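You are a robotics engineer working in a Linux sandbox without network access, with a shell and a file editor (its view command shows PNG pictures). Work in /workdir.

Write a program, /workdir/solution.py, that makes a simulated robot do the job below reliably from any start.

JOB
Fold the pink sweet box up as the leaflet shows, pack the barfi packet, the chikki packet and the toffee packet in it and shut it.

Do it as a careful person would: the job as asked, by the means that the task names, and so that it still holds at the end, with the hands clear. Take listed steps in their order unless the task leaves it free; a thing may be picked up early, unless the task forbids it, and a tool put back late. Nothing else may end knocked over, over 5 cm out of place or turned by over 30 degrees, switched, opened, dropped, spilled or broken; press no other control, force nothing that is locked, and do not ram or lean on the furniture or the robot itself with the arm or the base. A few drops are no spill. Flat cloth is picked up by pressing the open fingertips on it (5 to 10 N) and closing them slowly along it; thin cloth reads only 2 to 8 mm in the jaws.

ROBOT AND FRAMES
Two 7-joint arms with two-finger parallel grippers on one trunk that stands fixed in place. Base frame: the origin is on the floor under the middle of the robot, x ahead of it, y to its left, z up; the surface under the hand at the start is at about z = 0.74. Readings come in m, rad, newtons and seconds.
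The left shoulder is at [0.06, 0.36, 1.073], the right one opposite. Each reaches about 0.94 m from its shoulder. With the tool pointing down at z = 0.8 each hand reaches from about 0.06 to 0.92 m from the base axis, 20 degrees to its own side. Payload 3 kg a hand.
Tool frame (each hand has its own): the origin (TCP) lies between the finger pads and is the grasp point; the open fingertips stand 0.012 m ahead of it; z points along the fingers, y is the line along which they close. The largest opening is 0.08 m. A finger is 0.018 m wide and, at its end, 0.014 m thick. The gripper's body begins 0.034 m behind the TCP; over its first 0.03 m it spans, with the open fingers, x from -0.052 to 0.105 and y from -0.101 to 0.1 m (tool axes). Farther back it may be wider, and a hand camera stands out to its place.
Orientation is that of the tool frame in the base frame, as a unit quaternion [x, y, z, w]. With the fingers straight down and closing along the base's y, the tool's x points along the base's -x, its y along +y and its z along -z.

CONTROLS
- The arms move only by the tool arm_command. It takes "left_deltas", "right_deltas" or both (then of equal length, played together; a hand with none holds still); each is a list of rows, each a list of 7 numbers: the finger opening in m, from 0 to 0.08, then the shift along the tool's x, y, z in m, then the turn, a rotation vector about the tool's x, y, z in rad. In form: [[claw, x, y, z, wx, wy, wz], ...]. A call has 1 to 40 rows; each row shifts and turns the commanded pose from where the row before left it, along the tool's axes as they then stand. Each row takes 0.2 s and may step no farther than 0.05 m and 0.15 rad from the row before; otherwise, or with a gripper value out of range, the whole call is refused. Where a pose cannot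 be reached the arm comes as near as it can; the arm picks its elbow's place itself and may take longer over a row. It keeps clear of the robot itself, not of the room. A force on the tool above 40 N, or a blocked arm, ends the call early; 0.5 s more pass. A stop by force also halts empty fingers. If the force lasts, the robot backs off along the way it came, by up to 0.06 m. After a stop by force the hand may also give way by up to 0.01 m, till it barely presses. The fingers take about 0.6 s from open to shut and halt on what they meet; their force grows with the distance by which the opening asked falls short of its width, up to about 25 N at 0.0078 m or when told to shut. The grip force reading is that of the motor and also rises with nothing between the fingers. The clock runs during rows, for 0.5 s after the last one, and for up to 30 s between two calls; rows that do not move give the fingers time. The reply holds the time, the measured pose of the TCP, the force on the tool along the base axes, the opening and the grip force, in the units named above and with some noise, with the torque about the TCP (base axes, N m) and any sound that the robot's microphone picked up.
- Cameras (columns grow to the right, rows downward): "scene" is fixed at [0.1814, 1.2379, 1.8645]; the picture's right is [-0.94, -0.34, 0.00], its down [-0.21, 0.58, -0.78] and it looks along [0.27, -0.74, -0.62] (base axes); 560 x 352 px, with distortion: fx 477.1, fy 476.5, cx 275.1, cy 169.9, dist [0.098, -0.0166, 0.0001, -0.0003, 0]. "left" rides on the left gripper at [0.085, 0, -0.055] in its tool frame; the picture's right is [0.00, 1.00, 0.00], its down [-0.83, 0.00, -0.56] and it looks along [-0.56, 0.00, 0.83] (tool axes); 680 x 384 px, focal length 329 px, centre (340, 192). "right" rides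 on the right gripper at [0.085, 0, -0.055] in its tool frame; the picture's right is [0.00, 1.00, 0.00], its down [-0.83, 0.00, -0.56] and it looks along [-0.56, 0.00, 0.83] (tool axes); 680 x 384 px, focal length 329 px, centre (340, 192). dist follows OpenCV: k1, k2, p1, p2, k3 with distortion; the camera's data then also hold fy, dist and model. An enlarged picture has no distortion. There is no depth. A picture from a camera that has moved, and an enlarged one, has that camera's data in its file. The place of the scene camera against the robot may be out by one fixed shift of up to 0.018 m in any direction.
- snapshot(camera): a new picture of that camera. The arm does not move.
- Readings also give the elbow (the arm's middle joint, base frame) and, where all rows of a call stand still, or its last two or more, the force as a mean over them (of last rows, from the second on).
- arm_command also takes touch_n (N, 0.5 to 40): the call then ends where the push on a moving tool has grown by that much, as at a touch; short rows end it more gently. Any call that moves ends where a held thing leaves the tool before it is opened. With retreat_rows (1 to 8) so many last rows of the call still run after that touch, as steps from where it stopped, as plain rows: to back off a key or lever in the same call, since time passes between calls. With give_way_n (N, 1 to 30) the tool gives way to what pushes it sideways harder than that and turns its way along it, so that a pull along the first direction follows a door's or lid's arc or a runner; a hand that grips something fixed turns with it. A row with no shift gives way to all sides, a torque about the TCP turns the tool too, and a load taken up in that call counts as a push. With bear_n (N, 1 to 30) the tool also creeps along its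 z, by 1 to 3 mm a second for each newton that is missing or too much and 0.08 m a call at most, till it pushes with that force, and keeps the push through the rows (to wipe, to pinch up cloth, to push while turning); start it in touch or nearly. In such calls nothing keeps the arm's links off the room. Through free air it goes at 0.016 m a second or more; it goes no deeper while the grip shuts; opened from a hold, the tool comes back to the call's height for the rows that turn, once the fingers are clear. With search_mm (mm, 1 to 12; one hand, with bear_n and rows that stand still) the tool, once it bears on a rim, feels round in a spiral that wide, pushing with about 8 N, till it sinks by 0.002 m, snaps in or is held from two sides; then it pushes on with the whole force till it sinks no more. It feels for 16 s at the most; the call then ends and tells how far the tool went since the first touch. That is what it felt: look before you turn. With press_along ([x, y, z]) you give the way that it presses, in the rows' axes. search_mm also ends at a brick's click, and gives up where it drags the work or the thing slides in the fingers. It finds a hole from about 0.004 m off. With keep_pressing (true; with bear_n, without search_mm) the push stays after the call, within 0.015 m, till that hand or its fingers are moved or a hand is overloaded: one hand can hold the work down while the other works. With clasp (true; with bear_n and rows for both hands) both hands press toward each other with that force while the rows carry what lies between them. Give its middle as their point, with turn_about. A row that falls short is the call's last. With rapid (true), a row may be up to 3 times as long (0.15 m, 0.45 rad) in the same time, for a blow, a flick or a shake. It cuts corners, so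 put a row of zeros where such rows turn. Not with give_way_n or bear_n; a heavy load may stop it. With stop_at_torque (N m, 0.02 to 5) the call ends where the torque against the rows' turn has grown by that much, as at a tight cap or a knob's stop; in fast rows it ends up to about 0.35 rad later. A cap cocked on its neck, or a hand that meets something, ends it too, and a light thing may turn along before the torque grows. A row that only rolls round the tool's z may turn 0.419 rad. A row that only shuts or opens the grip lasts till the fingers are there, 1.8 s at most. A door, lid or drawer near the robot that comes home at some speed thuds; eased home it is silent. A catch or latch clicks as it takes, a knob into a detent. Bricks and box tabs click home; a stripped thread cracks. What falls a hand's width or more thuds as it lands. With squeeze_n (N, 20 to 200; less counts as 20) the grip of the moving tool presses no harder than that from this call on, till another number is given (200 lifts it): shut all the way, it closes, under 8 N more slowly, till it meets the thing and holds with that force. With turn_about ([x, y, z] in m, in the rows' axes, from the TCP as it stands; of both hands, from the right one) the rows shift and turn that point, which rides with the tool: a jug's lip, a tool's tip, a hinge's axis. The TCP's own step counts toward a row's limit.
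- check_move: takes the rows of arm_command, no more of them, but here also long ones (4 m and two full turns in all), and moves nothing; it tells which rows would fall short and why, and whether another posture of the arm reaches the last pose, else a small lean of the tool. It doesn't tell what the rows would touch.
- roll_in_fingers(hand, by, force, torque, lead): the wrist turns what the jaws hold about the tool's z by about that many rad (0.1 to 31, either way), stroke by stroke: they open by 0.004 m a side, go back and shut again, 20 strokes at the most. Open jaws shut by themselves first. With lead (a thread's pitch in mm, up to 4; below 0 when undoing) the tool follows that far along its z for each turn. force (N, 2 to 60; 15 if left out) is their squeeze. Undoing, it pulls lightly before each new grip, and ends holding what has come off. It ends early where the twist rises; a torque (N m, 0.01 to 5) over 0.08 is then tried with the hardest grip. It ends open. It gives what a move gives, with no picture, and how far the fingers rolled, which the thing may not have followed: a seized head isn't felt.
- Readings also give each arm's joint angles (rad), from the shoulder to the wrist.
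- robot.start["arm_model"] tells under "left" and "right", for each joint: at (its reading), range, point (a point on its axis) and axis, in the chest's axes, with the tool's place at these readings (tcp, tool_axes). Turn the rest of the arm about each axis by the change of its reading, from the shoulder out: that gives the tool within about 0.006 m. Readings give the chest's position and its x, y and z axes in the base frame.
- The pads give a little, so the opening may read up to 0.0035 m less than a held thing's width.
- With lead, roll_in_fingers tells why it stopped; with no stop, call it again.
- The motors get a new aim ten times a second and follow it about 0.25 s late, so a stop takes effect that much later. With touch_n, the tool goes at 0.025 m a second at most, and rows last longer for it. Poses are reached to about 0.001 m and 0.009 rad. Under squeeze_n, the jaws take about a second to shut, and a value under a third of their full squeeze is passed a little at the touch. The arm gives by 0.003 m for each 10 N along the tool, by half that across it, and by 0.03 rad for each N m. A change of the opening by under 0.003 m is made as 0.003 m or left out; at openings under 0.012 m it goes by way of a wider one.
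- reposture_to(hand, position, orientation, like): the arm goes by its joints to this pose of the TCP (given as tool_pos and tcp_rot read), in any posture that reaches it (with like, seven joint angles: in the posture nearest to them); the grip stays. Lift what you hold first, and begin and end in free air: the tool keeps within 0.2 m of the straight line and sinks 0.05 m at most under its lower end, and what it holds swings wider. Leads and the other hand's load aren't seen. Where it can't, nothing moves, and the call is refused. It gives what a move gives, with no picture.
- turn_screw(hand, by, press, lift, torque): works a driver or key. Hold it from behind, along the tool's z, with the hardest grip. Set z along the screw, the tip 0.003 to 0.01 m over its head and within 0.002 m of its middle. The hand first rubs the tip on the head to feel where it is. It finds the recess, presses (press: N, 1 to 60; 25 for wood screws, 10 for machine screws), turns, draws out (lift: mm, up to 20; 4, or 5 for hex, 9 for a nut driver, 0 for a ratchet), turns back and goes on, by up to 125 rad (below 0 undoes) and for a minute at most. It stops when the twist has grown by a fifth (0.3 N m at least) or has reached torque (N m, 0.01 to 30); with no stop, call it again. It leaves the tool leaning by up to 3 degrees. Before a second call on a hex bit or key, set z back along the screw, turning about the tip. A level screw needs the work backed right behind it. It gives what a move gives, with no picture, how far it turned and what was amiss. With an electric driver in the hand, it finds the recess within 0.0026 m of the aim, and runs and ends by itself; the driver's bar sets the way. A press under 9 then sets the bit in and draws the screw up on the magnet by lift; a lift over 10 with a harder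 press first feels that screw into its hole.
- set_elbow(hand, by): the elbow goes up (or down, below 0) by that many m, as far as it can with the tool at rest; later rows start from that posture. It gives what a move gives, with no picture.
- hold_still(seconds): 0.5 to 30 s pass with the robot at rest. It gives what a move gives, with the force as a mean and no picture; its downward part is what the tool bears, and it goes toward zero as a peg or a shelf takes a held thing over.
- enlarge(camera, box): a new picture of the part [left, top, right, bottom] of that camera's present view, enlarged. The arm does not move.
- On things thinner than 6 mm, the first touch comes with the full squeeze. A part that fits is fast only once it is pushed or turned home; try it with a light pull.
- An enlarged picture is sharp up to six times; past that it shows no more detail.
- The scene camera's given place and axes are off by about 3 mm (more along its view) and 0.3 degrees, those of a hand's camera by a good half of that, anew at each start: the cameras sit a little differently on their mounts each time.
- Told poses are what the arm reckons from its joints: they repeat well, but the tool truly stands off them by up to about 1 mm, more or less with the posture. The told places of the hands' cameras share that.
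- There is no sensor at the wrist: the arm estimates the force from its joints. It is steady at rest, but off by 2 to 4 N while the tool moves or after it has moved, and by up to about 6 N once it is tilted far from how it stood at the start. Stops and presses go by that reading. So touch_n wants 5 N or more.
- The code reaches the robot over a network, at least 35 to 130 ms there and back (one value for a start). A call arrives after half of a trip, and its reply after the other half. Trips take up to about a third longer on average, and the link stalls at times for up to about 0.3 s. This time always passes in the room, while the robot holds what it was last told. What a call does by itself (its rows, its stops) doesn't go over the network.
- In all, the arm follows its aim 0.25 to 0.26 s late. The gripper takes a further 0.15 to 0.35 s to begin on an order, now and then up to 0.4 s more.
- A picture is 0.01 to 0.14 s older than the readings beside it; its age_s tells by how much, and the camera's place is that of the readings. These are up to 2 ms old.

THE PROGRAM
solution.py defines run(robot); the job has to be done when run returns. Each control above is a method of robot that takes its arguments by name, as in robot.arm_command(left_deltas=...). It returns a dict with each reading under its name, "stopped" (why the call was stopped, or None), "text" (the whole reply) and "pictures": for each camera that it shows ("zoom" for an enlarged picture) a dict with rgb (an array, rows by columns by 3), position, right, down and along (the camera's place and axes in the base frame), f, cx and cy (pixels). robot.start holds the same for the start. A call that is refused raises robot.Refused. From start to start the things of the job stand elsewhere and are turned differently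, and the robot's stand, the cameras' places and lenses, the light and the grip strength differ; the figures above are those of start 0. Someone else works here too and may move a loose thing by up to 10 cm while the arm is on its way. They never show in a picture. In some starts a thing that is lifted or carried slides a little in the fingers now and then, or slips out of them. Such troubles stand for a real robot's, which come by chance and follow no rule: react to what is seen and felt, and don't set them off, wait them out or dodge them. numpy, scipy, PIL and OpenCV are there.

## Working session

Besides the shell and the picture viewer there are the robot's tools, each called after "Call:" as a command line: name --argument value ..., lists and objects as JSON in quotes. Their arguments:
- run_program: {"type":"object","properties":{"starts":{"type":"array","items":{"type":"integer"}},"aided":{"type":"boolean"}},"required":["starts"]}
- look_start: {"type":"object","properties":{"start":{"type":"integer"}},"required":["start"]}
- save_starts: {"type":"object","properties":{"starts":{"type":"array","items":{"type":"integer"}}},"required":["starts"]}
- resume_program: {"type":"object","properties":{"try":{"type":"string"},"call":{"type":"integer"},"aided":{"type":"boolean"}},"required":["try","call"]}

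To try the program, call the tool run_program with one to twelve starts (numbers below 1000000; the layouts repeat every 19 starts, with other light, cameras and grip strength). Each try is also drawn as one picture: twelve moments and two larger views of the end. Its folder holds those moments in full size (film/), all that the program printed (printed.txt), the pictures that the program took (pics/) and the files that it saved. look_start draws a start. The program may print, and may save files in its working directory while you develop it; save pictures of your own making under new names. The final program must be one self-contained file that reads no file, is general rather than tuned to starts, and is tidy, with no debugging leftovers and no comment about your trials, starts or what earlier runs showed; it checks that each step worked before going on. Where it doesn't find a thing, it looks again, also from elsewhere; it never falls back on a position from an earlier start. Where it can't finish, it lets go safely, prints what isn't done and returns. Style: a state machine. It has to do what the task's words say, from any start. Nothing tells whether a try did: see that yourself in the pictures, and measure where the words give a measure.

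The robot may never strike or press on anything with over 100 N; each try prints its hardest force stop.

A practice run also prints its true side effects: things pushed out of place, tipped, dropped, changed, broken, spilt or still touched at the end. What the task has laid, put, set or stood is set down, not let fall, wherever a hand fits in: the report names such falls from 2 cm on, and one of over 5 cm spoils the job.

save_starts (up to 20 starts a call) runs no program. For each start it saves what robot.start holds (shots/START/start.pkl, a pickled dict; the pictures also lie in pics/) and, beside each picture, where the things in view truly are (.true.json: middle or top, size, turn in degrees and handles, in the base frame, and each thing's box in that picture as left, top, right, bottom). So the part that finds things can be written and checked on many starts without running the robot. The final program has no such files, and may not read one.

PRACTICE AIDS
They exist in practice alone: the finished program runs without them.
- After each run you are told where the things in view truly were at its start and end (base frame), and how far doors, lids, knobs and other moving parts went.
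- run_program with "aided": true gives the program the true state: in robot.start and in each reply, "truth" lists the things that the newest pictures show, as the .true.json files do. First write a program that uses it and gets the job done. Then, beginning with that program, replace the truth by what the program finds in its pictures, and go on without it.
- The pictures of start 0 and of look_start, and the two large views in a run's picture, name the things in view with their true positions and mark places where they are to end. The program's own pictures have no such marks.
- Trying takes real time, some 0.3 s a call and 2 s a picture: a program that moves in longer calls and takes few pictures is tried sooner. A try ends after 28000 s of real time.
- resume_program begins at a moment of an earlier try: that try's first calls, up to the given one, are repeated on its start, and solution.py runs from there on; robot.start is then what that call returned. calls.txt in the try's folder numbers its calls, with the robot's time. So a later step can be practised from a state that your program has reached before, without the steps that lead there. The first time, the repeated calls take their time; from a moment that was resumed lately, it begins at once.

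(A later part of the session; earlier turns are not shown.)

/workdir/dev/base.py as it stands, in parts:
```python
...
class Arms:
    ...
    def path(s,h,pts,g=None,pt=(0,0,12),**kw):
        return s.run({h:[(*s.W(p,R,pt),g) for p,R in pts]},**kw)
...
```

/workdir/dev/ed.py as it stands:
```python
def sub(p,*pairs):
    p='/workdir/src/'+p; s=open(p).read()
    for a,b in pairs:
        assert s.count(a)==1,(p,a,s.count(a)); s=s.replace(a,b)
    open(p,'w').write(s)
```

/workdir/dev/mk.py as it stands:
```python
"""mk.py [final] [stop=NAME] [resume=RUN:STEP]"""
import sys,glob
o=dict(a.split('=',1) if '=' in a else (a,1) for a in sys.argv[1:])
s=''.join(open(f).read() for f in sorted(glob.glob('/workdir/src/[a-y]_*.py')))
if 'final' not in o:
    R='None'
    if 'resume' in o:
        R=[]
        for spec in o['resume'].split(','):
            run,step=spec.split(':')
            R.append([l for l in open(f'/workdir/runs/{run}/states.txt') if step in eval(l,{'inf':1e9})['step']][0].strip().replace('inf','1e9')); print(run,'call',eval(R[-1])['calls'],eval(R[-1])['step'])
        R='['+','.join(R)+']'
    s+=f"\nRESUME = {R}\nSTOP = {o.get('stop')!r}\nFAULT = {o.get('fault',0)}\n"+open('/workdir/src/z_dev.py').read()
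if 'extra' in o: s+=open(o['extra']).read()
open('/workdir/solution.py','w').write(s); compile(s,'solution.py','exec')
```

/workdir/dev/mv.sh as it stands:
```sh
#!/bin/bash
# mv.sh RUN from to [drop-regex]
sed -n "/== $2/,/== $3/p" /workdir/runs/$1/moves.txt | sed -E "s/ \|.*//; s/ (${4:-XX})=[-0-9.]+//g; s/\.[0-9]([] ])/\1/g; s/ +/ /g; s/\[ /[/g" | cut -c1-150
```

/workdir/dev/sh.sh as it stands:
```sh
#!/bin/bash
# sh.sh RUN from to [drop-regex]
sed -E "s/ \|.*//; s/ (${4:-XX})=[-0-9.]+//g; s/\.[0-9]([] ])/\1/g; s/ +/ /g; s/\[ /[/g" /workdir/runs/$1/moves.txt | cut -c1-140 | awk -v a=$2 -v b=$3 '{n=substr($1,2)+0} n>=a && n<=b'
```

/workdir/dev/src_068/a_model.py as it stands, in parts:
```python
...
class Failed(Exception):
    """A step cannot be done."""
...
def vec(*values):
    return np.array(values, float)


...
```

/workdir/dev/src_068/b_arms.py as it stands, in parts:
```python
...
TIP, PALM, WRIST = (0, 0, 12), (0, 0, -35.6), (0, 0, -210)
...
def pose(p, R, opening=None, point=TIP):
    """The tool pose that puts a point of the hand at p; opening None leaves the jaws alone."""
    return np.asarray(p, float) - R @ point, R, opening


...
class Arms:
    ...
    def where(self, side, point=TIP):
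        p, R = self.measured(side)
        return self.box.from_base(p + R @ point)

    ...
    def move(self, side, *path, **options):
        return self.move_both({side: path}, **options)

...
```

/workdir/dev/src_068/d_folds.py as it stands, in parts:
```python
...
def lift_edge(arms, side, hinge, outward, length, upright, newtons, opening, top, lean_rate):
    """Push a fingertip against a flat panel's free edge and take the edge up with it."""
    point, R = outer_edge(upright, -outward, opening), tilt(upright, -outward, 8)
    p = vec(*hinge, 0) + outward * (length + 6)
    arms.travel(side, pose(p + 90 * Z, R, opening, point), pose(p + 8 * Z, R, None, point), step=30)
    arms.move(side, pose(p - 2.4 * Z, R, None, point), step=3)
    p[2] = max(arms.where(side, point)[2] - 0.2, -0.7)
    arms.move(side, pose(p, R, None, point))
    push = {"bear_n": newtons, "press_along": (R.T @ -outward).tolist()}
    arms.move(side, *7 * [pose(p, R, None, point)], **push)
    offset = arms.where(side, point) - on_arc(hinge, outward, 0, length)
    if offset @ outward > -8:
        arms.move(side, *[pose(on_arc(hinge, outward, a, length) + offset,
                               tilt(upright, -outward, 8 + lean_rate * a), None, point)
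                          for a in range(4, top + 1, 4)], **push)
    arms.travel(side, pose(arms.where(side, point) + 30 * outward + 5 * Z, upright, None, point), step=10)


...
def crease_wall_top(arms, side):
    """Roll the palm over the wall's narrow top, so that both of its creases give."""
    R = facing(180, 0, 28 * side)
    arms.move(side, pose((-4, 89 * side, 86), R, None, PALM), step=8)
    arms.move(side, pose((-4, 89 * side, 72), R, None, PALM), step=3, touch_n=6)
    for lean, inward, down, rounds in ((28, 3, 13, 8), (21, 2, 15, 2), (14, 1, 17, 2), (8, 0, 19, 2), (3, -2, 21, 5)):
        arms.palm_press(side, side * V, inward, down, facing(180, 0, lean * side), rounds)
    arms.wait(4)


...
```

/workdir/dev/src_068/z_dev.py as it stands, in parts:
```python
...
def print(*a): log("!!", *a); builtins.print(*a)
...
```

```bash
cd /workdir && ls runs | tail -30; cat runs/069_start113/log.txt | cut -c1-170 | head -120
```

```text
060_start74
061_start49
062_start48
063_start100
063_start101
063_start102
063_start103
063_start104
063_start105
063_start106
063_start107
063_start108
063_start109
064_start101
064_start102
065_start101
066_start101
067_start110
067_start111
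067_start112
067_start113
067_start114
067_start115
068_start113
069_start113
069_start116
069_start117
069_start118
069_start132
069_start139
== find the blank #0 t=0
  look#3l 0.74 at [523.4  80.5] -19.2 true[-0.7 -3.3] 0.1 B=4/-0 2.9s
== calibrate the cameras #3 t=3
  look#6l 0.76 at [522.9  79.6] -19.0 true[-0.5 -2.1] -0.1 lfe=4/-0 lbe=5/0 rfe=6/-0 rbe=6/0 rw=-3/0 
  calib z 740.5 true[-0.1 -1.9] -0.1 [-0.17, -1.66, 4.29, -0.09, -0.03, -0.08] [0.28, -1.35, 6.6, -0.2, 0.03, 0.0] [np.float64(0.93), np.float64(0.93), np.float64(0.97), 
== lift the front wall #14 t=22
  look#16l 0.94 at [522.6  79.5] -19.0 true[-0.3 -2. ] -0.0 F=1 
  look#22l 0.93 at [522.5  80.2] -19.1 true[ 0.1 -2.7] 0.1  
  look#30l 0.93 at [522.9  79.9] -19.4 true[-0.1 -2.2] 0.1 F=13 
== fold the front wall #30 t=44
  look#32l 0.93 at [523.2  79.6] -19.3 true[-0.4 -2.1] 0.1 F=13 
  look#40l 0.91 at [521.7  78.9] -19.4 true[-0.1 -2. ] -0.1  
  look#46l 0.76 at [523.1  78.3] -19.3 true[-1.5 -1.9] -0.1 F=96/82 B=-2/0 L=3/0 
== raise the back wall #46 t=76
  look#48l 0.76 at [523.1  78.1] -19.3 true[-1.6 -1.7] -0.1 F=92/82 B=-2 L=3/0 
  look#56l 0.79 at [521.3  77.6] -19.4 true[-1.5 -1.3] -0.2 F=92/82 
  look#64l 0.90 at [531.6 179.5] -0.2 true[-1.1 -1.5] 0.0  
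  look#83l 0.86 at [533.4 177.5] -0.4 true[-0.6 -2.6] 0.1 B=45 
== fold the back wall #83 t=146
  look#85l 0.85 at [533.1 177.5] -0.5 true[-0.4 -2.6] 0.2 B=45 
  look#95l 0.87 at [532.1 175.6] -0.4 true[-0.8 -2.2] 0.0 B=45 
  look#104l 0.91 at [532.4 175.9] -0.1 true[-1.6 -2.6] -0.2 B=87 rbe=-0/-12 
== fold the right back ear #104 t=196
  look#109r 0.96 at [530.9 173.7] -0.4 ? B=87 rbe=-12 
  look#113r 0.96 at [531.  173.5] -0.4 true[-0.9 -1.3] 0.0 B=87 
  look#123r 0.95 at [586.  266.4] 0.3 true[-1.  -1.1] 0.0 B=84 
  look#135r 0.93 at [585.8 267. ] 0.3 true[-0.7 -1.4] -0.1 B=71 rbe=91 
== fold the right front ear #135 t=249
  look#137r 0.92 at [586.  267.4] 0.4 true[-0.9 -1.8] -0.1 B=72 rfe=-1 
  look#140r 0.93 at [585.9 267.3] 0.3 true[-1.  -1.8] -0.0 B=71 
  look#149r 0.92 at [585.4 267.7] 0.2 true[-1.1 -1.8] -0.1 B=72 rfe=90 
== fold the left back ear #149 t=276
  look#156l 0.92 at [584.1 268.9] 0.3 ? B=72 lbe=-12 rbe=90/88 
  look#160l 0.90 at [583.8 268.7] 0.3 true[-0.7 -2.7] -0.1 B=72 
  look#171l 0.90 at [583.2 180.8] 0.3 true[-1.  -3.2] -0.0 B=72 
  look#182l 0.88 at [584.3 179.5] -0.0 true[-1.5 -2.4] -0.2 B=71 lbe=88 
== fold the left front ear #182 t=330
  look#184l 0.88 at [584.3 180.2] -0.1 true[-1.5 -3.1] -0.2 B=71 lfe=-0 
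  look#187l 0.88 at [584.4 180.2] -0.1 true[-1.6 -3. ] -0.2 B=71 
  look#197l 0.87 at [584.3 179.6] -0.2 true[-1.4 -3.2] -0.1 B=71 lfe=88 
== straighten the back wall #197 t=359
  look#199l 0.87 at [584.  179.7] -0.3 true[-1.1 -3.3] -0.1 B=71 
  look#202l 0.87 at [584.  179.5] -0.2 true[-1.1 -3.1] -0.1 B=71 rfe=86/88 
  look#207l 0.83 at [583.5 178.2] -0.0 true[-1.2 -1.9] -0.1 B=89 
== roll the left wall #207 t=370
  look#209l 0.84 at [583.5 178.5] -0.0 true[-1.2 -2.3] -0.1 B=89 lo=0 lt=0 li=0 
  look#212l 0.83 at [583.5 178.3] -0.0 true[-1.2 -2.1] -0.1 B=89 
   >> #251 heard: click, click
  look#267l 0.74 at [582.5 177.9] -0.1 true[-1.4 -2. ] -0.0 B=89 lfe=84/90 lo=90 lt=90 li=90 rw=-4/-1 
== roll the right wall #267 t=452
  look#274r 0.93 at [582.  178.1] -0.0 true[-1.  -2.1] 0.0 B=89 ro=0 rt=0 ri=0 
  look#279r 0.90 at [582.2 177.4] -0.1 true[-1.  -1.4] 0.0 B=88 
  look#290r 0.91 at [583.8 266.8] 0.1 true[-1.5 -3.5] -0.3 B=89 
  look#387r 0.80 at [581.9 264.7] -0.1 true[-1.8 -2.6] 0.0 B=89 rfe=89/39 ro=2 rt=2 ri=2 
  look#390r 0.81 at [581.1 264.7] 0.0 true[-1.  -2.6] -0.1 B=89 rfe=93/39 
  look#488r 0.79 at [580.9 263.8] 0.1 true[-0.8 -1.8] -0.1 B=89 L=4/1 ro=2 rt=2 ri=2 
  look#493r 0.79 at [580.4 265.2] 0.3 true[-1.1 -3.2] -0.3 B=92 
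  look#585r 0.84 at [579.1 263.9] -0.1 true[-1.3 -2. ] 0.1 B=92 ro=5 rt=5 ri=5 
  look#590r 0.82 at [577.8 265.6] -0.0 true[-1.4 -3.6] 0.0 B=92 
  look#684r 0.83 at [576.8 264.6] -0.3 true[-1.8 -2.5] 0.2 B=92 ro=5 rt=5 ri=5 
  look#687r 0.84 at [576.2 264.7] -0.0 true[-1.3 -2.7] -0.0 B=92 
  look#780r 0.84 at [575.  265.1] -0.1 true[-1.1 -3.1] -0.0 B=92 ro=5 rt=5 ri=5 
  look#783r 0.83 at [574.9 264.6] -0.1 true[-1.2 -2.6] 0.0 B=92 
   >> #828 stopped in row 1 (right hand): the held thing left the tool; the commanded pose is now the measured one
  look#870r 0.74 at [574.3 264.8] -0.3 true[-1.7 -1.6] 0.1 B=92 rfe=94/22 ro=5 rt=5 ri=5 
  look#875r 0.74 at [574.  265.3] -0.4 true[-2.5 -2. ] -0.1 B=92 rfe=95/22 
  look#967r 0.82 at [572.6 267.3] -0.4 true[-1.6 -3.3] 0.4 B=92 ro=5 rt=5 ri=5 
== fold the right wing #967 t=1309
== fold the left wing #967 t=1309
== fold the flap #967 t=1309
== pack the barfi packet #967 t=1309
== pack the chikki packet #967 t=1309
== pack the toffee packet #967 t=1309
== tuck the flap in #967 t=1309
== press the lid shut #967 t=1309
== end #967 t=1309
!! Not done: roll the right wall, fold the right wing, fold the left wing, fold the flap, pack the barfi packet, pack the chikki packet, pack the toffee packet, tuck the 
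```

```bash
cd /workdir && dev/sh.sh 069_start113 285 330 'F|B|L|T|l..?'; echo; dev/mv.sh 069_start116 "roll the right" "fold the right wing" 'F|B|L|T|l..?' | head -50
```

```text
#285 474 l[-54 62 46] F[-3. -1 1] g2 r[9 -199 230] F[-1 -2 -0] g80 rfe=88 true[-1 -1] -0.0
#286 475 l[-55 62 46] F[-2 -1 7] g2 rfe=88 true[-1 -1] -0.2
#287 476 l[-55 62 46] F[-2 0 13] g2 rfe=88 true[-2 -1] -0.2
#288 477 l[-56. 62 46] F[0 0 12] g2 rfe=88 true[-2 -1] -0.2
#289 478 r[9 -199 230] F[-1 -2 -0] g80 rfe=88 true[-2 -1] -0.2
#291 481 r[0 -268 169] F[-0 -2 -0] g65 rfe=88 true[-1 -3] -0.4
#292 483 r[1 -288 14] F[-0 -2 0] g65 M[18. 7. -6.] true[-1 -3] -0.1
#293 485 r[1 -288 8] F[-4 -5 9] g64 M[62. -3 22. ] true[-0 -3] -0.2
#294 485 r[1 -289 9] F[-1 -3 3] g64 M[39. -11 -7. ] true[-0 -3] -0.2
#295 487 r[1 -286 9] F[-1 -6 3] g64 M[47. -13 -4. ] true[-0 -3] -0.2
#296 491 r[0 -236 91. ] F[-0 -2 -0] g65 true[-0 -3] -0.2
#297 493 r[1 -271 73] F[-0 -2 -0] g65 true[-0 -3] -0.2
#298 495 r[-4 -295 5. ] F[-1 -2 0] g65 M[43. -14 7. ] true[-0 -3] -0.2
#299 497 r[-3 -271 24] F[-1 -2 -1] g65 M[19. -16. -18.] true[-0 -3] -0.2
#300 502 r[-3 -131 76] F[-0 -2 0] g65 rbe=87 rfe=88 true[-1. -3] -0.1
#301 505 r[-3 -66 61] F[-1 -2 0. ] g80 rbe=87 rfe=88 true[-1. -3] -0.2
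#302 506 r[-4 -66 44] F[0 -3 -0] g80 rbe=87 rfe=88 true[-1. -3] -0.2
#303 508 r[-3 -66 31] F[-0 -3 -0] g80 rbe=87 rfe=88 true[-1. -3] -0.1
#304 509 r[-4 -65 29] F[1. -2 0] g79 rbe=87 rfe=88 true[-1 -3] -0.2
#305 509 r[-4 -65 28] F[1 -3 4] g79 rbe=87 rfe=88 true[-1 -3] -0.3
#306 510 r[-4 -65 28. ] F[0 -4 7] g79 rbe=87 rfe=88 true[-1 -3] -0.3
#307 511 r[-4 -65 27] F[0 -5 11] g79 rbe=87 rfe=88 true[-1 -3] -0.3
#308 512 r[-4 -65 27. ] F[-0 -5. 13] g79 rbe=87 rfe=88 true[-1 -3] -0.3
#309 513 r[-4 -69 23] F[3 0 11] g79 rbe=87 rfe=90 true[-1 -3] -0.3
#310 514 r[-4 -69 22] F[-0 -5 17. ] g80 rbe=87 rfe=90 true[-1 -3] -0.3
#311 515 r[-3 -74 20. ] F[3 -4. 16] g80 rbe=87 rfe=89 true[-1 -3] -0.2
#312 515 r[-3 -74 19] F[1 -1 18] g80 rbe=87 rfe=90 true[-1 -3] -0.1
#313 516 r[-2 -79 17] F[3 -1 16] g80 rbe=87 rfe=90 true[-1 -3] -0.1
#314 517 r[-2 -78 17. ] F[1 -3. 20] g80 rbe=87 rfe=90 true[-1 -3] -0.1
#315 518 r[-2. -84. 15] F[1. -3 21] g80 rbe=87 rfe=88 true[-1 -3] 0.1
#317 526 r[-4 -86 33] F[-1 -1 -1. ] g80 rbe=87 rfe=86 true[-3 -3] -0.0
#318 529 r[-3 -82 33. ] F[-0 -2 0] g28 rbe=88 rfe=88 true[-2 -3] -0.1
#319 531 r[-4 -90 38] F[-1 -2 -1] g13 rbe=87 rfe=88 true[-2 -3] -0.1
#320 532 r[-4 -90 38] F[-1 -4 -0] g2 rbe=93 rfe=93 true[-2 -3] -0.1
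#321 533 r[-4 -91 39. ] F[-1 -3 -1. ] g2 rbe=92 rfe=92 true[-2 -3] -0.1
#322 533 r[-4 -93 39] F[1. -2 0] g2 rbe=90 rfe=91 true[-3. -3] -0.2
#323 535 r[-4 -93. 37] F[-1 -2 -1] g9 rbe=87 rfe=88 true[-3. -3] -0.2
#324 536 r[-7 -96 35] F[-0 -2. -0] g9 rbe=87 rfe=88 true[-3. -3] -0.2
#325 537 r[-10 -98 33] F[-0 -1 -1. ] g9 rbe=87 rfe=87 true[-3. -3] -0.2
#326 538 r[-12 -101 30. ] F[-1 -1 -1] g9 rbe=87 rfe=83 true[-3. -3] -0.2
#327 539 r[-14 -103 27] F[-0 -1 -0] g9 rbe=87 rfe=78 true[-3. -3] -0.2
#328 540 r[-16 -106 25] F[0 -1 -0] g9 rbe=87 rfe=72 true[-3 -3] -0.3
#329 541 r[-18 -108 23] F[0 -1 -0] g9 rbe=87 rfe=69 true[-3 -3] -0.3
#330 542 r[-19 -111 22] F[2. -1 1] g10 rbe=87 rfe=64 true[-3 -3] -0.3

== roll the right wall
#261 437 r[-54 -60 44] F[-1 -1 2] g2 rbe=84 rfe=85 true[-0 -1] 0.0
#262 439 r[-54 -60 44] F[-1 -1 2] g29 rbe=84 rfe=85 true[-0 -1] 0.1
#263 441 r[-55 -61 180] F[-2 -0 1] g29 rbe=84 rfe=85 true[-0 -1] 0.1
#264 442 r[-49 -180 208] F[-1. 0 2] g29 rbe=84 rfe=85 true[-0 -1] 0.0
#265 443 r[7 -198 229] F[-0 -0 1] g79 rbe=84 rfe=85 true[-0 -1] -0.2
#266 444 r[7 -200 229] F[-1 -2 1] g79 rbe=84 rfe=85 true[-0 -1] -0.2
#268 445 l[13 200 230] F[1 0 -0] g79 rbe=84 rfe=85 true[-0 -0] -0.2
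#269 elbow left [166 371 1380] [166 382 1381. ] [-0.578, 0.089, 0.499, 2.217, 0.168, 0.874, -1.756]
#270 449 l[-58 61 110. ] F[1. 0 -0] g45 true[-0 -0] 0.0
#271 449 r[7 -199 230] F[-1 -2. 2] g79 true[-0 -0] 0.0
#273 453 l[-58 62 45] F[1 1 -0] g45 rfe=85 true[-0 0] -0.0
#274 454 l[-55. 62 45] F[0 0 -1] g2 rfe=85 true[-0 0] 0.1
#275 455 l[-55 62 46] F[1 0 -2] g2 r[7 -200 229. ] F[-1 -1 3] g79 rfe=85 true[-0 0] 0.2
#276 457 l[-54 61 47] F[0 0 -0] g2 r[6 -200. 229] F[0 -0 0] g79 rfe=85 true[0. -0.] 0.1
#277 458 l[-54 61 46] F[1 0 -1] g2 r[9 -199 229] F[0 0. 0] g79 rfe=85 true[-0 0. ] -0.0
#278 459 l[-55 62. 46] F[1 1. -0] g2 r[9 -199 229] F[0 -2 2] g79 rfe=85 true[-1. 0] -0.0
#279 460 l[-55 62 46. ] F[-2 0 11. ] g2 rfe=85 true[-1 0] -0.0
#280 461 l[-55 62 46. ] F[1 -1 7] g2 rfe=85 true[-1 0] -0.0
#281 461 l[-55 62 46. ] F[-0 0 13] g2 rfe=85 true[-1 0] -0.0
#282 462 r[9. -199 229] F[-0 -3 2] g79 rfe=85 true[-1 0] -0.0
#284 466 r[0 -270 169] F[-1 -0 1] g65 rfe=85 true[0 -0] -0.1
#285 467 r[1 -289 13] F[-1 -1 3] g65 M[52. -11 2. ] true[-0. -0] -0.2
#286 469 r[1 -290 5] F[-2 -3 7] g64 M[63. -27 2. ] true[0 -0] -0.0
#287 469 r[1 -290 6] F[-2 -2 5] g64 M[55. -31 -2. ] true[0 -0] -0.1
#288 471 r[2 -286 6] F[-1 -7 7] g64 M[57. -0 -5. ] true[0 -0] -0.1
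#289 475 r[0 -248 91] F[1 -3 2] g64 ri=14 rt=37 true[0 -0] -0.1
#290 477 r[0 -283 73] F[-0 -0 1] g65 rt=12 true[0 -0] -0.1
#291 479 r[-4 -295 4] F[-1 -0 4. ] g65 M[28. -32. -10.] rt=12 true[0 -0] -0.1
#292 481 r[-3 -273 25] F[-0. -6. 3.] g64 M[44. -6 -4. ] ri=7 rt=25 true[0 -0. ] 0.2
#293 486 r[-2 -131. 75] F[-1 -3 2] g65 rbe=85 rfe=86 ri=12 ro=52 rt=65 true[0 0] 0.2
#294 490 r[-3. -67 59. ] F[-1 -0 3] g79 rbe=89 rfe=89 ri=10 ro=85 rt=76 true[0 -0] -0.1
#295 491 r[-3 -66 43. ] F[-1 -0 3] g79 rbe=89 rfe=89 ri=11 ro=88 rt=92 true[0 -0. ] -0.1
#296 492 r[-2 -66 36. ] F[-2 -1 3] g79 touch rbe=89 rfe=89 ri=10 ro=89 rt=98 true[0 -0] -0.1
#297 493 r[-2 -65 35] F[-1 -2 7] g79 rbe=89 rfe=89 ri=10 ro=90 rt=98 true[0 -0] -0.1
#298 494 r[-2 -65 35] F[-1 -3 9] g79 rbe=90 rfe=90 ri=9 ro=90 rt=98 true[0 -0] -0.1
#299 494 r[-2 -65 35] F[-2 -6 13] g79 rbe=90 rfe=90 ri=9 ro=90 rt=98 true[0 -0] -0.1
#300 495 r[-3 -70 32] F[1 -2 16. ] g79 rbe=90 rfe=90 ri=17 ro=90 rt=99 true[0 -0. ] -0.1
#301 496 r[-3 -75 30. ] F[0 -4 17] g79 rbe=90 rfe=90 ri=24 ro=90 rt=99 true[0 -0. ] -0.1
#302 497 r[-3 -80 28] F[2. -3. 20] g79 rbe=90 rfe=90 ri=31 ro=90 rt=99 true[0 -0. ] -0.1
#303 498 r[-3 -84. 27] F[0 0 19] g79 rbe=90 rfe=90 ri=36 ro=90 rt=99 true[-0. -0] -0.2
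#304 499 r[-3 -83 27] F[0 -0 21] g79 rbe=90 rfe=90 ri=36 ro=90 rt=99 true[-0. -0] -0.2
#306 506 r[-3 -86 32] F[-0 -0 1] g79 rbe=89 rfe=89 ri=36 ro=90 rt=99 true[0 -0] -0.1
#307 509 r[-4 -82. 30] F[-0 1 2] g28 touch rbe=89 rfe=89 ri=57 ro=90 rt=99 true[-0 -1] -0.4
#308 510 r[-4 -82 31. ] F[-1 0 1] g28 rbe=89 rfe=89 ri=57 ro=90 rt=99 true[-0 -1] -0.4
#309 512 r[-4 -90 37] F[-1. 0 1] g13 rbe=89 rfe=89 ri=102 ro=89 rt=71 true[-0 -1] -0.4
#310 514 r[-3 -90. 39. ] F[-1 -4 2] g9 rbe=89 rfe=89 ri=99 ro=89 rt=81 true[0 -0] -0.1
#311 515 r[-4 -91 39] F[-0 -2 0. ] g9 rbe=89 rfe=89 ri=99 ro=89 rt=80 true[0 -1] -0.1
#312 516 r[-4 -92. 39] F[-1 0 0] g9 rbe=89 rfe=89 ri=99 ro=89 rt=80 true[-0 -2] -0.3
#313 517 r[-4 -92 39] F[-2 -0 1] g10 rbe=89 rfe=89 ri=99 ro=89 rt=81 true[0 -1] -0.1
```

```bash
cd /workdir && cat > dev/t14.py <<'E'
import glob,re,sys
import numpy as np
rows=[]
for f in sorted(glob.glob('runs/0[4-7]*/moves.txt')):
    L=open(f).read().split('\n')
    step=None
    for i,l in enumerate(L):
        if l.startswith('=='): step=l
        m=re.match(r'#(\d+) \S+ ([lr])\[\s*(\S+)\s+(\S+)\s+(\S+?)\s*\] F\[\s*(\S+)\s+(\S+)\s+(\S+?)\s*\] g(\S+)',l)
        if m and step and 'roll' in step:
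            u,v,z,fu,fv,fz,g=map(float,m.groups()[2:])
            if abs(abs(v)-66)<3 and abs(z-43.5)<2 and g>75:
                n=L[i+1]
                m2=re.match(r'#(\d+) \S+ ([lr])\[\s*(\S+)\s+(\S+)\s+(\S+?)\s*\] F\[\s*(\S+)\s+(\S+)\s+(\S+?)\s*\] g(\S+)',n)
                if m2: rows.append((f.split('/')[1],m2.group(1),m2.group(2),float(m2.group(5)),float(m2.group(8))-fz,'touch' in n, re.findall(m2.group(2)+r'o=\S+',n)))
print(len(rows))
z=np.array([r[3] for r in rows if r[5]]); print(len(z),z.min(),z.max())
for r in rows:
    if not r[5] or r[3]<33: print(r)
E
python3 dev/t14.py
```

```text
112
89 34.1 44.4
('042_start3', '228', 'l', 42.1, 5.5, False, ['lo=88.6'])
('042_start3', '229', 'l', 42.1, 5.4, False, ['lo=89.5'])
('043_start3', '226', 'l', 41.1, 0.09999999999999987, False, ['lo=87.8'])
('046_start9', '209', 'l', 44.2, 3.0999999999999996, False, ['lo=84.5'])
('046_start9', '210', 'l', 44.0, 5.9, False, ['lo=85.2'])
('046_start9', '211', 'l', 43.5, 5.800000000000001, False, ['lo=86.0'])
('049_start19', '306', 'r', 34.0, 4.199999999999999, False, ['ro=90.3'])
('056_start21', '229', 'l', 41.4, 5.6, False, ['lo=90.4'])
('056_start22', '227', 'l', 41.3, 7.2, False, ['lo=90.4'])
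('067_start110', '332', 'r', 41.4, 3.999999999999999, False, ['ro=90.4'])
('067_start113', '300', 'l', 43.3, 4.8999999999999995, False, ['lo=68.6'])
('067_start113', '301', 'l', 42.6, 3.0999999999999996, False, ['lo=68.6'])
('067_start113', '302', 'l', 42.2, 2.9000000000000004, False, ['lo=68.3'])
('067_start113', '303', 'l', 36.5, -3.4000000000000004, False, ['lo=67.0'])
('067_start113', '515', 'l', 44.5, 3.5, False, ['lo=64.8'])
('067_start113', '516', 'l', 44.0, 1.0999999999999996, False, ['lo=64.4'])
('067_start113', '517', 'l', 37.7, -5.1, False, ['lo=63.0'])
('069_start113', '303', 'r', 31.3, -0.2, False, [])
('069_start113', '507', 'r', 29.3, 0.6, False, [])
('069_start113', '603', 'r', 29.9, 0.2, False, [])
('069_start113', '700', 'r', 30.3, -0.7, False, [])
('069_start113', '797', 'r', 30.2, 0.09999999999999998, False, [])
('069_start113', '888', 'r', 28.9, 1.2, False, [])
```

```bash
cd /workdir && grep -h "calib z" runs/0[5-6]*/log.txt | sed -E 's/\[np.*//' | sort -u | cut -c1-130 | head -80; grep -l "calib z" runs/0[5-6]*/log.txt | wc -l
```

```text
  calib z 739.1 true[0.2 0.4] -0.2 [-0.34, 1.25, 5.17, -0.01, -0.01, 0.16] [-0.66, -0.25, 0.5, 0.07, 0.1, -0.11] 
  calib z 739.1 true[0.2 1.7] -0.3 [-1.65, 0.03, 4.9, -0.14, 0.13, 0.04] [0.42, -2.5, 1.85, -0.26, -0.09, -0.07] 
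  calib z 739.5 true[ 1.  -1.2] 0.0 [0.46, 1.21, 1.61, 0.13, -0.05, -0.08] [0.06, -0.1, 5.62, -0.01, -0.07, -0.02] 
  calib z 739.5 true[-0.3  0.1] 0.1 [0.15, -0.1, 4.57, -0.14, -0.04, -0.01] [0.54, -0.68, 4.49, -0.06, -0.09, -0.01] 
  calib z 739.5 true[1.1 1.2] -0.0 [-0.11, -0.46, 5.15, 0.02, 0.01, -0.08] [1.78, 0.47, 0.72, 0.02, -0.22, 0.03] 
  calib z 739.6 true[-0.5  0. ] 0.0 [-0.65, 0.12, -0.0, -0.04, 0.05, -0.05] [0.9, -0.15, 7.17, -0.11, -0.06, 0.0] 
  calib z 739.6 true[0.1 0.4] 0.1 [1.5, 0.8, 2.39, -0.03, -0.1, -0.0] [0.29, 0.13, 0.46, -0.05, -0.12, 0.1] 
  calib z 739.7 true[ 0.3 -0.9] -0.1 [0.28, -0.22, 1.01, -0.11, -0.0, -0.04] [1.02, -0.6, 4.32, 0.01, -0.07, 0.08] 
  calib z 739.7 true[-0.3  0.5] -0.1 [0.91, -0.22, 1.17, -0.1, -0.07, -0.04] [-0.08, -1.42, 1.63, -0.08, -0.05, -0.02] 
  calib z 739.7 true[-1.1 -1.2] -0.0 [-0.04, -0.75, 4.29, -0.07, -0.05, 0.06] [0.19, 1.51, 4.22, -0.02, 0.02, -0.13] 
  calib z 739.8 true[-0.7 -1.1] -0.1 [-0.18, 1.17, 5.11, -0.08, 0.07, -0.17] [0.25, 0.19, 3.51, 0.05, -0.07, 0.14] 
  calib z 739.8 true[-1.7  0.8] -0.0 [-0.68, 0.27, 2.81, -0.08, 0.03, -0.01] [0.28, -0.44, 2.7, -0.01, -0.11, -0.07] 
  calib z 739.8 true[0.5 0.3] -0.0 [1.57, 0.43, 7.11, -0.01, -0.23, -0.2] [-0.29, 0.04, 2.04, -0.05, 0.05, 0.1] 
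  calib z 740.0 true[ 0.4 -1.3] -0.1 [-0.79, 0.79, 1.17, 0.06, 0.1, -0.01] [-1.23, -0.37, 2.25, 0.03, 0.08, -0.05] 
  calib z 740.0 true[ 0.8 -0.9] 0.3 [1.25, 0.45, 2.13, -0.01, -0.03, -0.08] [-1.04, -1.07, 5.96, -0.18, 0.07, 0.09] 
  calib z 740.0 true[ 1.  -0.4] -0.0 [0.51, 2.36, 3.43, 0.01, 0.0, -0.01] [-0.14, 1.27, 5.99, 0.09, 0.02, 0.01] 
  calib z 740.0 true[-0.4 -0. ] 0.0 [1.78, -1.57, 1.06, -0.02, -0.16, 0.04] [0.18, 0.14, 1.97, -0.02, -0.0, -0.11] 
  calib z 740.0 true[-0.5 -1.5] -0.0 [-0.5, 1.03, 4.73, 0.08, 0.09, 0.03] [0.1, -0.83, 4.33, -0.11, 0.06, -0.02] 
  calib z 740.0 true[0.7 1.6] -0.1 [0.9, -0.66, 3.04, 0.04, -0.14, 0.05] [-1.25, 0.69, 3.34, 0.07, 0.13, -0.12] 
  calib z 740.0 true[1.  0.4] 0.2 [-0.12, 0.01, 3.99, -0.08, -0.02, 0.02] [0.26, 0.25, 2.95, -0.16, -0.09, -0.11] 
  calib z 740.1 true[-0.1 -0.1] -0.1 [-0.78, 0.6, 1.81, -0.18, 0.14, 0.01] [0.24, -1.11, 5.23, -0.02, -0.11, -0.04] 
  calib z 740.1 true[0. 1.] -0.3 [0.05, 1.14, 3.46, -0.01, -0.07, 0.04] [0.81, -0.27, 2.02, -0.09, -0.01, -0.11] 
  calib z 740.2 true[ 0.1 -0.9] 0.2 [0.57, -1.74, 3.52, -0.13, -0.01, -0.22] [-0.01, -1.17, 4.63, -0.15, -0.13, 0.09] 
  calib z 740.2 true[-0.1 -1.5] -0.0 [-0.17, -0.64, 1.54, -0.03, 0.09, 0.05] [1.97, -1.25, 4.25, -0.11, -0.13, 0.02] 
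  calib z 740.2 true[-0.7 -1.5] -0.1 [1.61, -0.26, 4.79, 0.0, -0.16, -0.14] [-1.08, -0.12, 3.0, -0.06, -0.01, -0.06] 
  calib z 740.3 true[ 0.6 -0.6] 0.0 [0.66, 0.42, 0.24, 0.04, -0.0, -0.23] [0.55, 0.41, 5.37, 0.07, -0.22, 0.07] 
  calib z 740.4 true[ 0.1 -0.5] 0.3 [0.41, 1.99, -0.5, 0.02, 0.03, 0.05] [0.99, 0.01, 4.72, -0.01, -0.06, -0.02] 
  calib z 740.4 true[ 1.  -0.9] 0.2 [-0.58, 1.18, 2.25, 0.01, 0.07, -0.05] [0.74, -1.04, 2.54, 0.01, -0.01, 0.09] 
  calib z 740.4 true[-1.   0.1] 0.0 [1.74, -0.03, 4.81, -0.16, -0.12, -0.02] [-0.07, -0.88, -1.11, -0.07, -0.02, 0.11] 
  calib z 740.5 true[-0.1 -1.9] -0.1 [-0.17, -1.66, 4.29, -0.09, -0.03, -0.08] [0.28, -1.35, 6.6, -0.2, 0.03, 0.0] 
  calib z 740.5 true[-0.2 -2. ] -0.1 [-0.24, -1.58, 4.26, -0.09, -0.01, -0.08] [0.21, -1.34, 6.72, -0.2, 0.04, 0.01] 
  calib z 740.5 true[-1.   1.2] -0.0 [1.19, -0.85, 2.58, -0.12, -0.03, -0.04] [0.47, -0.02, 5.61, -0.05, 0.05, -0.01] 
  calib z 740.5 true[-1.2 -0.9] -0.1 [1.71, 1.23, 3.61, -0.04, -0.11, -0.11] [-0.24, -0.23, -0.06, -0.04, -0.01, 0.18] 
  calib z 740.5 true[0.1 1.1] -0.0 [-0.46, -0.59, 1.94, -0.11, -0.01, -0.07] [0.38, 0.22, 4.72, 0.01, -0.0, -0.05] 
  calib z 740.7 true[ 0.  -0.4] 0.0 [0.59, 0.61, 1.17, 0.1, -0.21, -0.07] [0.22, 0.99, 1.95, -0.0, 0.02, -0.01] 
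  calib z 740.7 true[0.  0.2] 0.0 [-0.41, 1.36, 1.19, -0.01, -0.0, -0.06] [0.1, 0.09, 3.24, 0.03, 0.06, -0.0] 
36
```

```bash
cd /workdir && python3 - <<'E'
import sys; sys.path.insert(0,'dev')
from ed import sub
sub('d_folds.py',
("""    p = vec(*hinge, 0) + outward * (length + 6)
""","""    p = vec(*hinge, 0) + outward * (length + 12)
"""),
("""    p[2] = max(arms.where(side, point)[2] - 0.2, -0.7)
    arms.move(side, pose(p, R, None, point))
""","""    p[2] = max(arms.where(side, point)[2] - 0.2, -0.7)
    arms.move(side, pose(p, R, None, point))
    p -= 7 * outward
    arms.move(side, pose(p, R, None, point), step=2.5)
"""),
("""    arms.move(side, pose((-4, 89 * side, 72), R, None, PALM), step=3, touch_n=6)
""","""    arms.move(side, pose((-4, 89 * side, 72), R, None, PALM), step=3, touch_n=6)
    if arms.where(side, PALM)[2] < 74.5:
        raise Failed("the side panel has not come up")
"""))
E
python3 dev/mk.py "resume=069_start113:roll the right" "stop=fold the right wing"
```

```text
069_start113 call 267 roll the right wall
```

Call:
resume_program --try "069_start113" --call 267 --aided true

```text
start 113: the program ran to its end; ended at 569 s after 87 calls; force stops 0; side effects: none; picture: runs/070_start113/film.png
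truly, at the start (base frame, m): pink sweet box middle [0.522, 0.078, 0.741], turned -109.0 degrees; barfi packet middle [0.475, -0.304, 0.758], turned -114.0 degrees; pink sweet box inside top [0.526, 0.076, 0.743], turned -109.0 degrees; chikki packet middle [0.553, -0.338, 0.758], turned -114.0 degrees; toffee packet middle [0.631, -0.372, 0.758], turned -114.0 degrees; pink sweet box left back ear middle [0.642, 0.157, 0.741], turned to 0.0 degrees (shut 90.0, open 0.0); pink sweet box back wall middle [0.607, 0.048, 0.741], turned to -0.0 degrees (shut 90.0, open 0.0); pink sweet box left outer wall middle [0.564, 0.2, 0.741], turned to -0.0 degrees (shut 90.0, open 0.0); pink sweet box left lid wing middle [0.724, 0.122, 0.741], turned to 0.0 degrees (shut 90.0, open 0.0); pink sweet box left wall top middle [0.577, 0.236, 0.741], turned to 0.0 degrees (shut 90.0, open 0.0); pink sweet box lid middle [0.689, 0.02, 0.741], turned to -0.0 degrees (shut 90.0, open 0.0); pink sweet box left inner wall middle [0.589, 0.272, 0.741], turned to 0.0 degrees (shut 90.0, open 0.0); pink sweet box left front ear middle [0.476, 0.214, 0.741], turned to -0.0 degrees (shut 90.0, open 0.0); pink sweet box front wall middle [0.437, 0.107, 0.741], turned to 0.0 degrees (shut 90.0, open 0.0); pink sweet box right back ear middle [0.568, -0.059, 0.741], turned to 0.0 degrees (shut 90.0, open 0.0); pink sweet box tuck flap middle [0.769, -0.008, 0.741], turned to -0.0 degrees (shut 90.0, open 0.0)
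truly, at the end (base frame, m): pink sweet box middle [0.582, 0.264, 0.741], turned -90.0 degrees; pink sweet box inside top [0.586, 0.264, 0.743], turned -90.0 degrees; toffee packet middle [0.631, -0.372, 0.758], turned -114.0 degrees; pink sweet box right lid wing middle [0.637, 0.156, 0.864], turned to -1.3 degrees (shut 90.0, open 0.0); pink sweet box left lid wing middle [0.636, 0.373, 0.864], turned to 1.3 degrees (shut 90.0, open 0.0); pink sweet box right wall top middle [0.582, 0.174, 0.813], turned to 89.4 degrees (shut 90.0, open 0.0); pink sweet box left wall top middle [0.581, 0.354, 0.813], turned to 90.1 degrees (shut 90.0, open 0.0); pink sweet box tuck flap middle [0.636, 0.264, 0.949], turned to 0.7 degrees (shut 90.0, open 0.0); pink sweet box right outer wall middle [0.582, 0.171, 0.777], turned to 89.6 degrees (shut 90.0, open 0.0); pink sweet box right inner wall middle [0.582, 0.178, 0.778], turned to 90.0 degrees (shut 90.0, open 0.0); pink sweet box left outer wall middle [0.581, 0.358, 0.777], turned to 89.6 degrees (shut 90.0, open 0.0); pink sweet box right back ear middle [0.612, 0.174, 0.776], turned to 89.5 degrees (shut 90.0, open 0.0); pink sweet box lid middle [0.636, 0.264, 0.865], turned to 0.6 degrees (shut 90.0, open 0.0); pink sweet box right front ear middle [0.552, 0.174, 0.776], turned to 89.5 degrees (shut 90.0, open 0.0); pink sweet box left inner wall middle [0.581, 0.351, 0.778], turned to 89.4 degrees (shut 90.0, open 0.0); pink sweet box left back ear middle [0.612, 0.354, 0.776], turned to 89.5 degrees (shut 90.0, open 0.0)
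truly, parts that move: pink sweet box left back ear turns from 90 (shut) to 0 (open) degrees: 0 at the start, -28.1 to 144.5 on the way, 89.5 at the end; pink sweet box back wall turns from 90 (shut) to 0 (open) degrees: -0 at the start, -0 to 148.4 on the way, 89.3 at the end; pink sweet box left outer wall turns from 90 (shut) to 0 (open) degrees: -0 at the start, -0 to 90.3 on the way, 89.6 at the end; pink sweet box left lid wing turns from 90 (shut) to 0 (open) degrees: 0 at the start, -1.5 to 5.1 on the way, 1.3 at the end; pink sweet box left wall top turns from 90 (shut) to 0 (open) degrees: 0 at the start, 0 to 99 on the way, 90.1 at the end; pink sweet box lid turns from 90 (shut) to 0 (open) degrees: -0 at the start, -0.7 to 9 on the way, 0.6 at the end; pink sweet box left inner wall turns from 90 (shut) to 0 (open) degrees: 0 at the start, 0 to 109.7 on the way, 89.4 at the end; pink sweet box left front ear turns from 90 (shut) to 0 (open) degrees: -0 at the start, -8.1 to 144.7 on the way, 89.5 at the end
The box is packed and shut.
```

```bash
cd /workdir; grep -n "length + 12\|74.5\|7 \* outward" src/d_folds.py; ls runs | tail -3; dev/sh.sh 070_start113 291 312 'F|B|L|T|l..?'
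```

```text
20:    p = vec(*hinge, 0) + outward * (length + 12)
25:    p -= 7 * outward
199:    if arms.where(side, PALM)[2] < 74.5:
069_start132
069_start139
070_start113
#291 482 r[0 -295 14] F[-1 -2 -1] g65 M[24. -8. -8.] true[-1 -2] -0.0
#292 484 r[1. -295 6] F[-2 -3 4] g64 M[37. -1. 16.] true[-1 -2] -0.0
#293 485 r[1. -295 6] F[-1 -2 0] g65 M[19. -8. 4.] true[-1 -2] -0.0
#294 486 r[1 -289 6] F[-1 -4 0] g64 M[26. 1. 8.] true[-1 -2] -0.0
#295 488 r[1 -287 6] F[-0 -8 0] g63 M[27. -7. 1.] true[-1 -2] -0.2
#296 492 r[0 -250 92] F[0 -5 0] g64 ri=15 rt=34 true[-1 -1] -0.1
#297 493 r[1 -286 74] F[-0 -2 -0] g65 rt=11 true[-1 -1] -0.1
#298 496 r[-3 -295 4] F[-1 -1 -0] g65 M[28. -4. 7.] rt=11 true[-1 -1] -0.1
#299 498 r[-2 -273 25] F[-0. -7 1] g64 M[38. -16. -29.] ri=8 rt=24 true[-0 0] 0.2
#300 503 r[-4 -130 75] F[-0 -1 0] g65 rbe=87 rfe=88 ri=13 ro=54 rt=63 true[-1. -0] -0.0
#301 506 r[-3 -67. 60. ] F[0 -2 1. ] g80 rbe=89 rfe=89 ri=11 ro=89 rt=71 true[-1. -0] -0.1
#302 507 r[-3 -66 44] F[0 -2. 1] g80 rbe=89 rfe=89 ri=11 ro=89 rt=89 true[-1. -0] -0.0
#303 508 r[-4 -66 36] F[-0 -2 1] g80 touch rbe=89 rfe=89 ri=11 ro=90 rt=96 true[-1. -1] -0.0
#304 509 r[-3 -65 36] F[-0. -3 6. ] g80 rbe=90 rfe=90 ri=10 ro=90 rt=96 true[-1. -0] -0.0
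#305 510 r[-3 -65 36] F[1 -4 8] g80 rbe=90 rfe=90 ri=10 ro=90 rt=96 true[-1. -0] -0.0
#306 511 r[-3 -65 36] F[-1. -5 13] g80 rbe=90 rfe=90 ri=10 ro=90 rt=97 true[-1. -0] -0.0
#307 512 r[-3 -70. 33] F[1 -4 12] g80 rbe=90 rfe=90 ri=15 ro=90 rt=99 true[-1. -0] -0.0
#308 513 r[-3 -70. 33] F[-1 -5 17. ] g80 rbe=90 rfe=90 ri=15 ro=90 rt=99 true[-1 -0] 0.0
#309 514 r[-3 -75 30] F[1 -3. 16] g80 rbe=90 rfe=90 ri=23 ro=90 rt=99 true[-1. -0] -0.0
#310 514 r[-3 -75 30] F[-1 -5 19] g80 rbe=90 rfe=90 ri=23 ro=90 rt=99 true[-1 -0] 0.0
#311 515 r[-3 -79 29] F[1 -0 19] g80 rbe=90 rfe=90 ri=30 ro=90 rt=99 true[-1. -0] -0.0
#312 516 r[-3 -84 28] F[1 0 19] g80 rbe=90 rfe=90 ri=35 ro=90 rt=99 true[-1. -0] -0.0
```

```bash
cd /workdir && python3 dev/mk.py "stop=fold the front wall"
```

```text
(no output)
```

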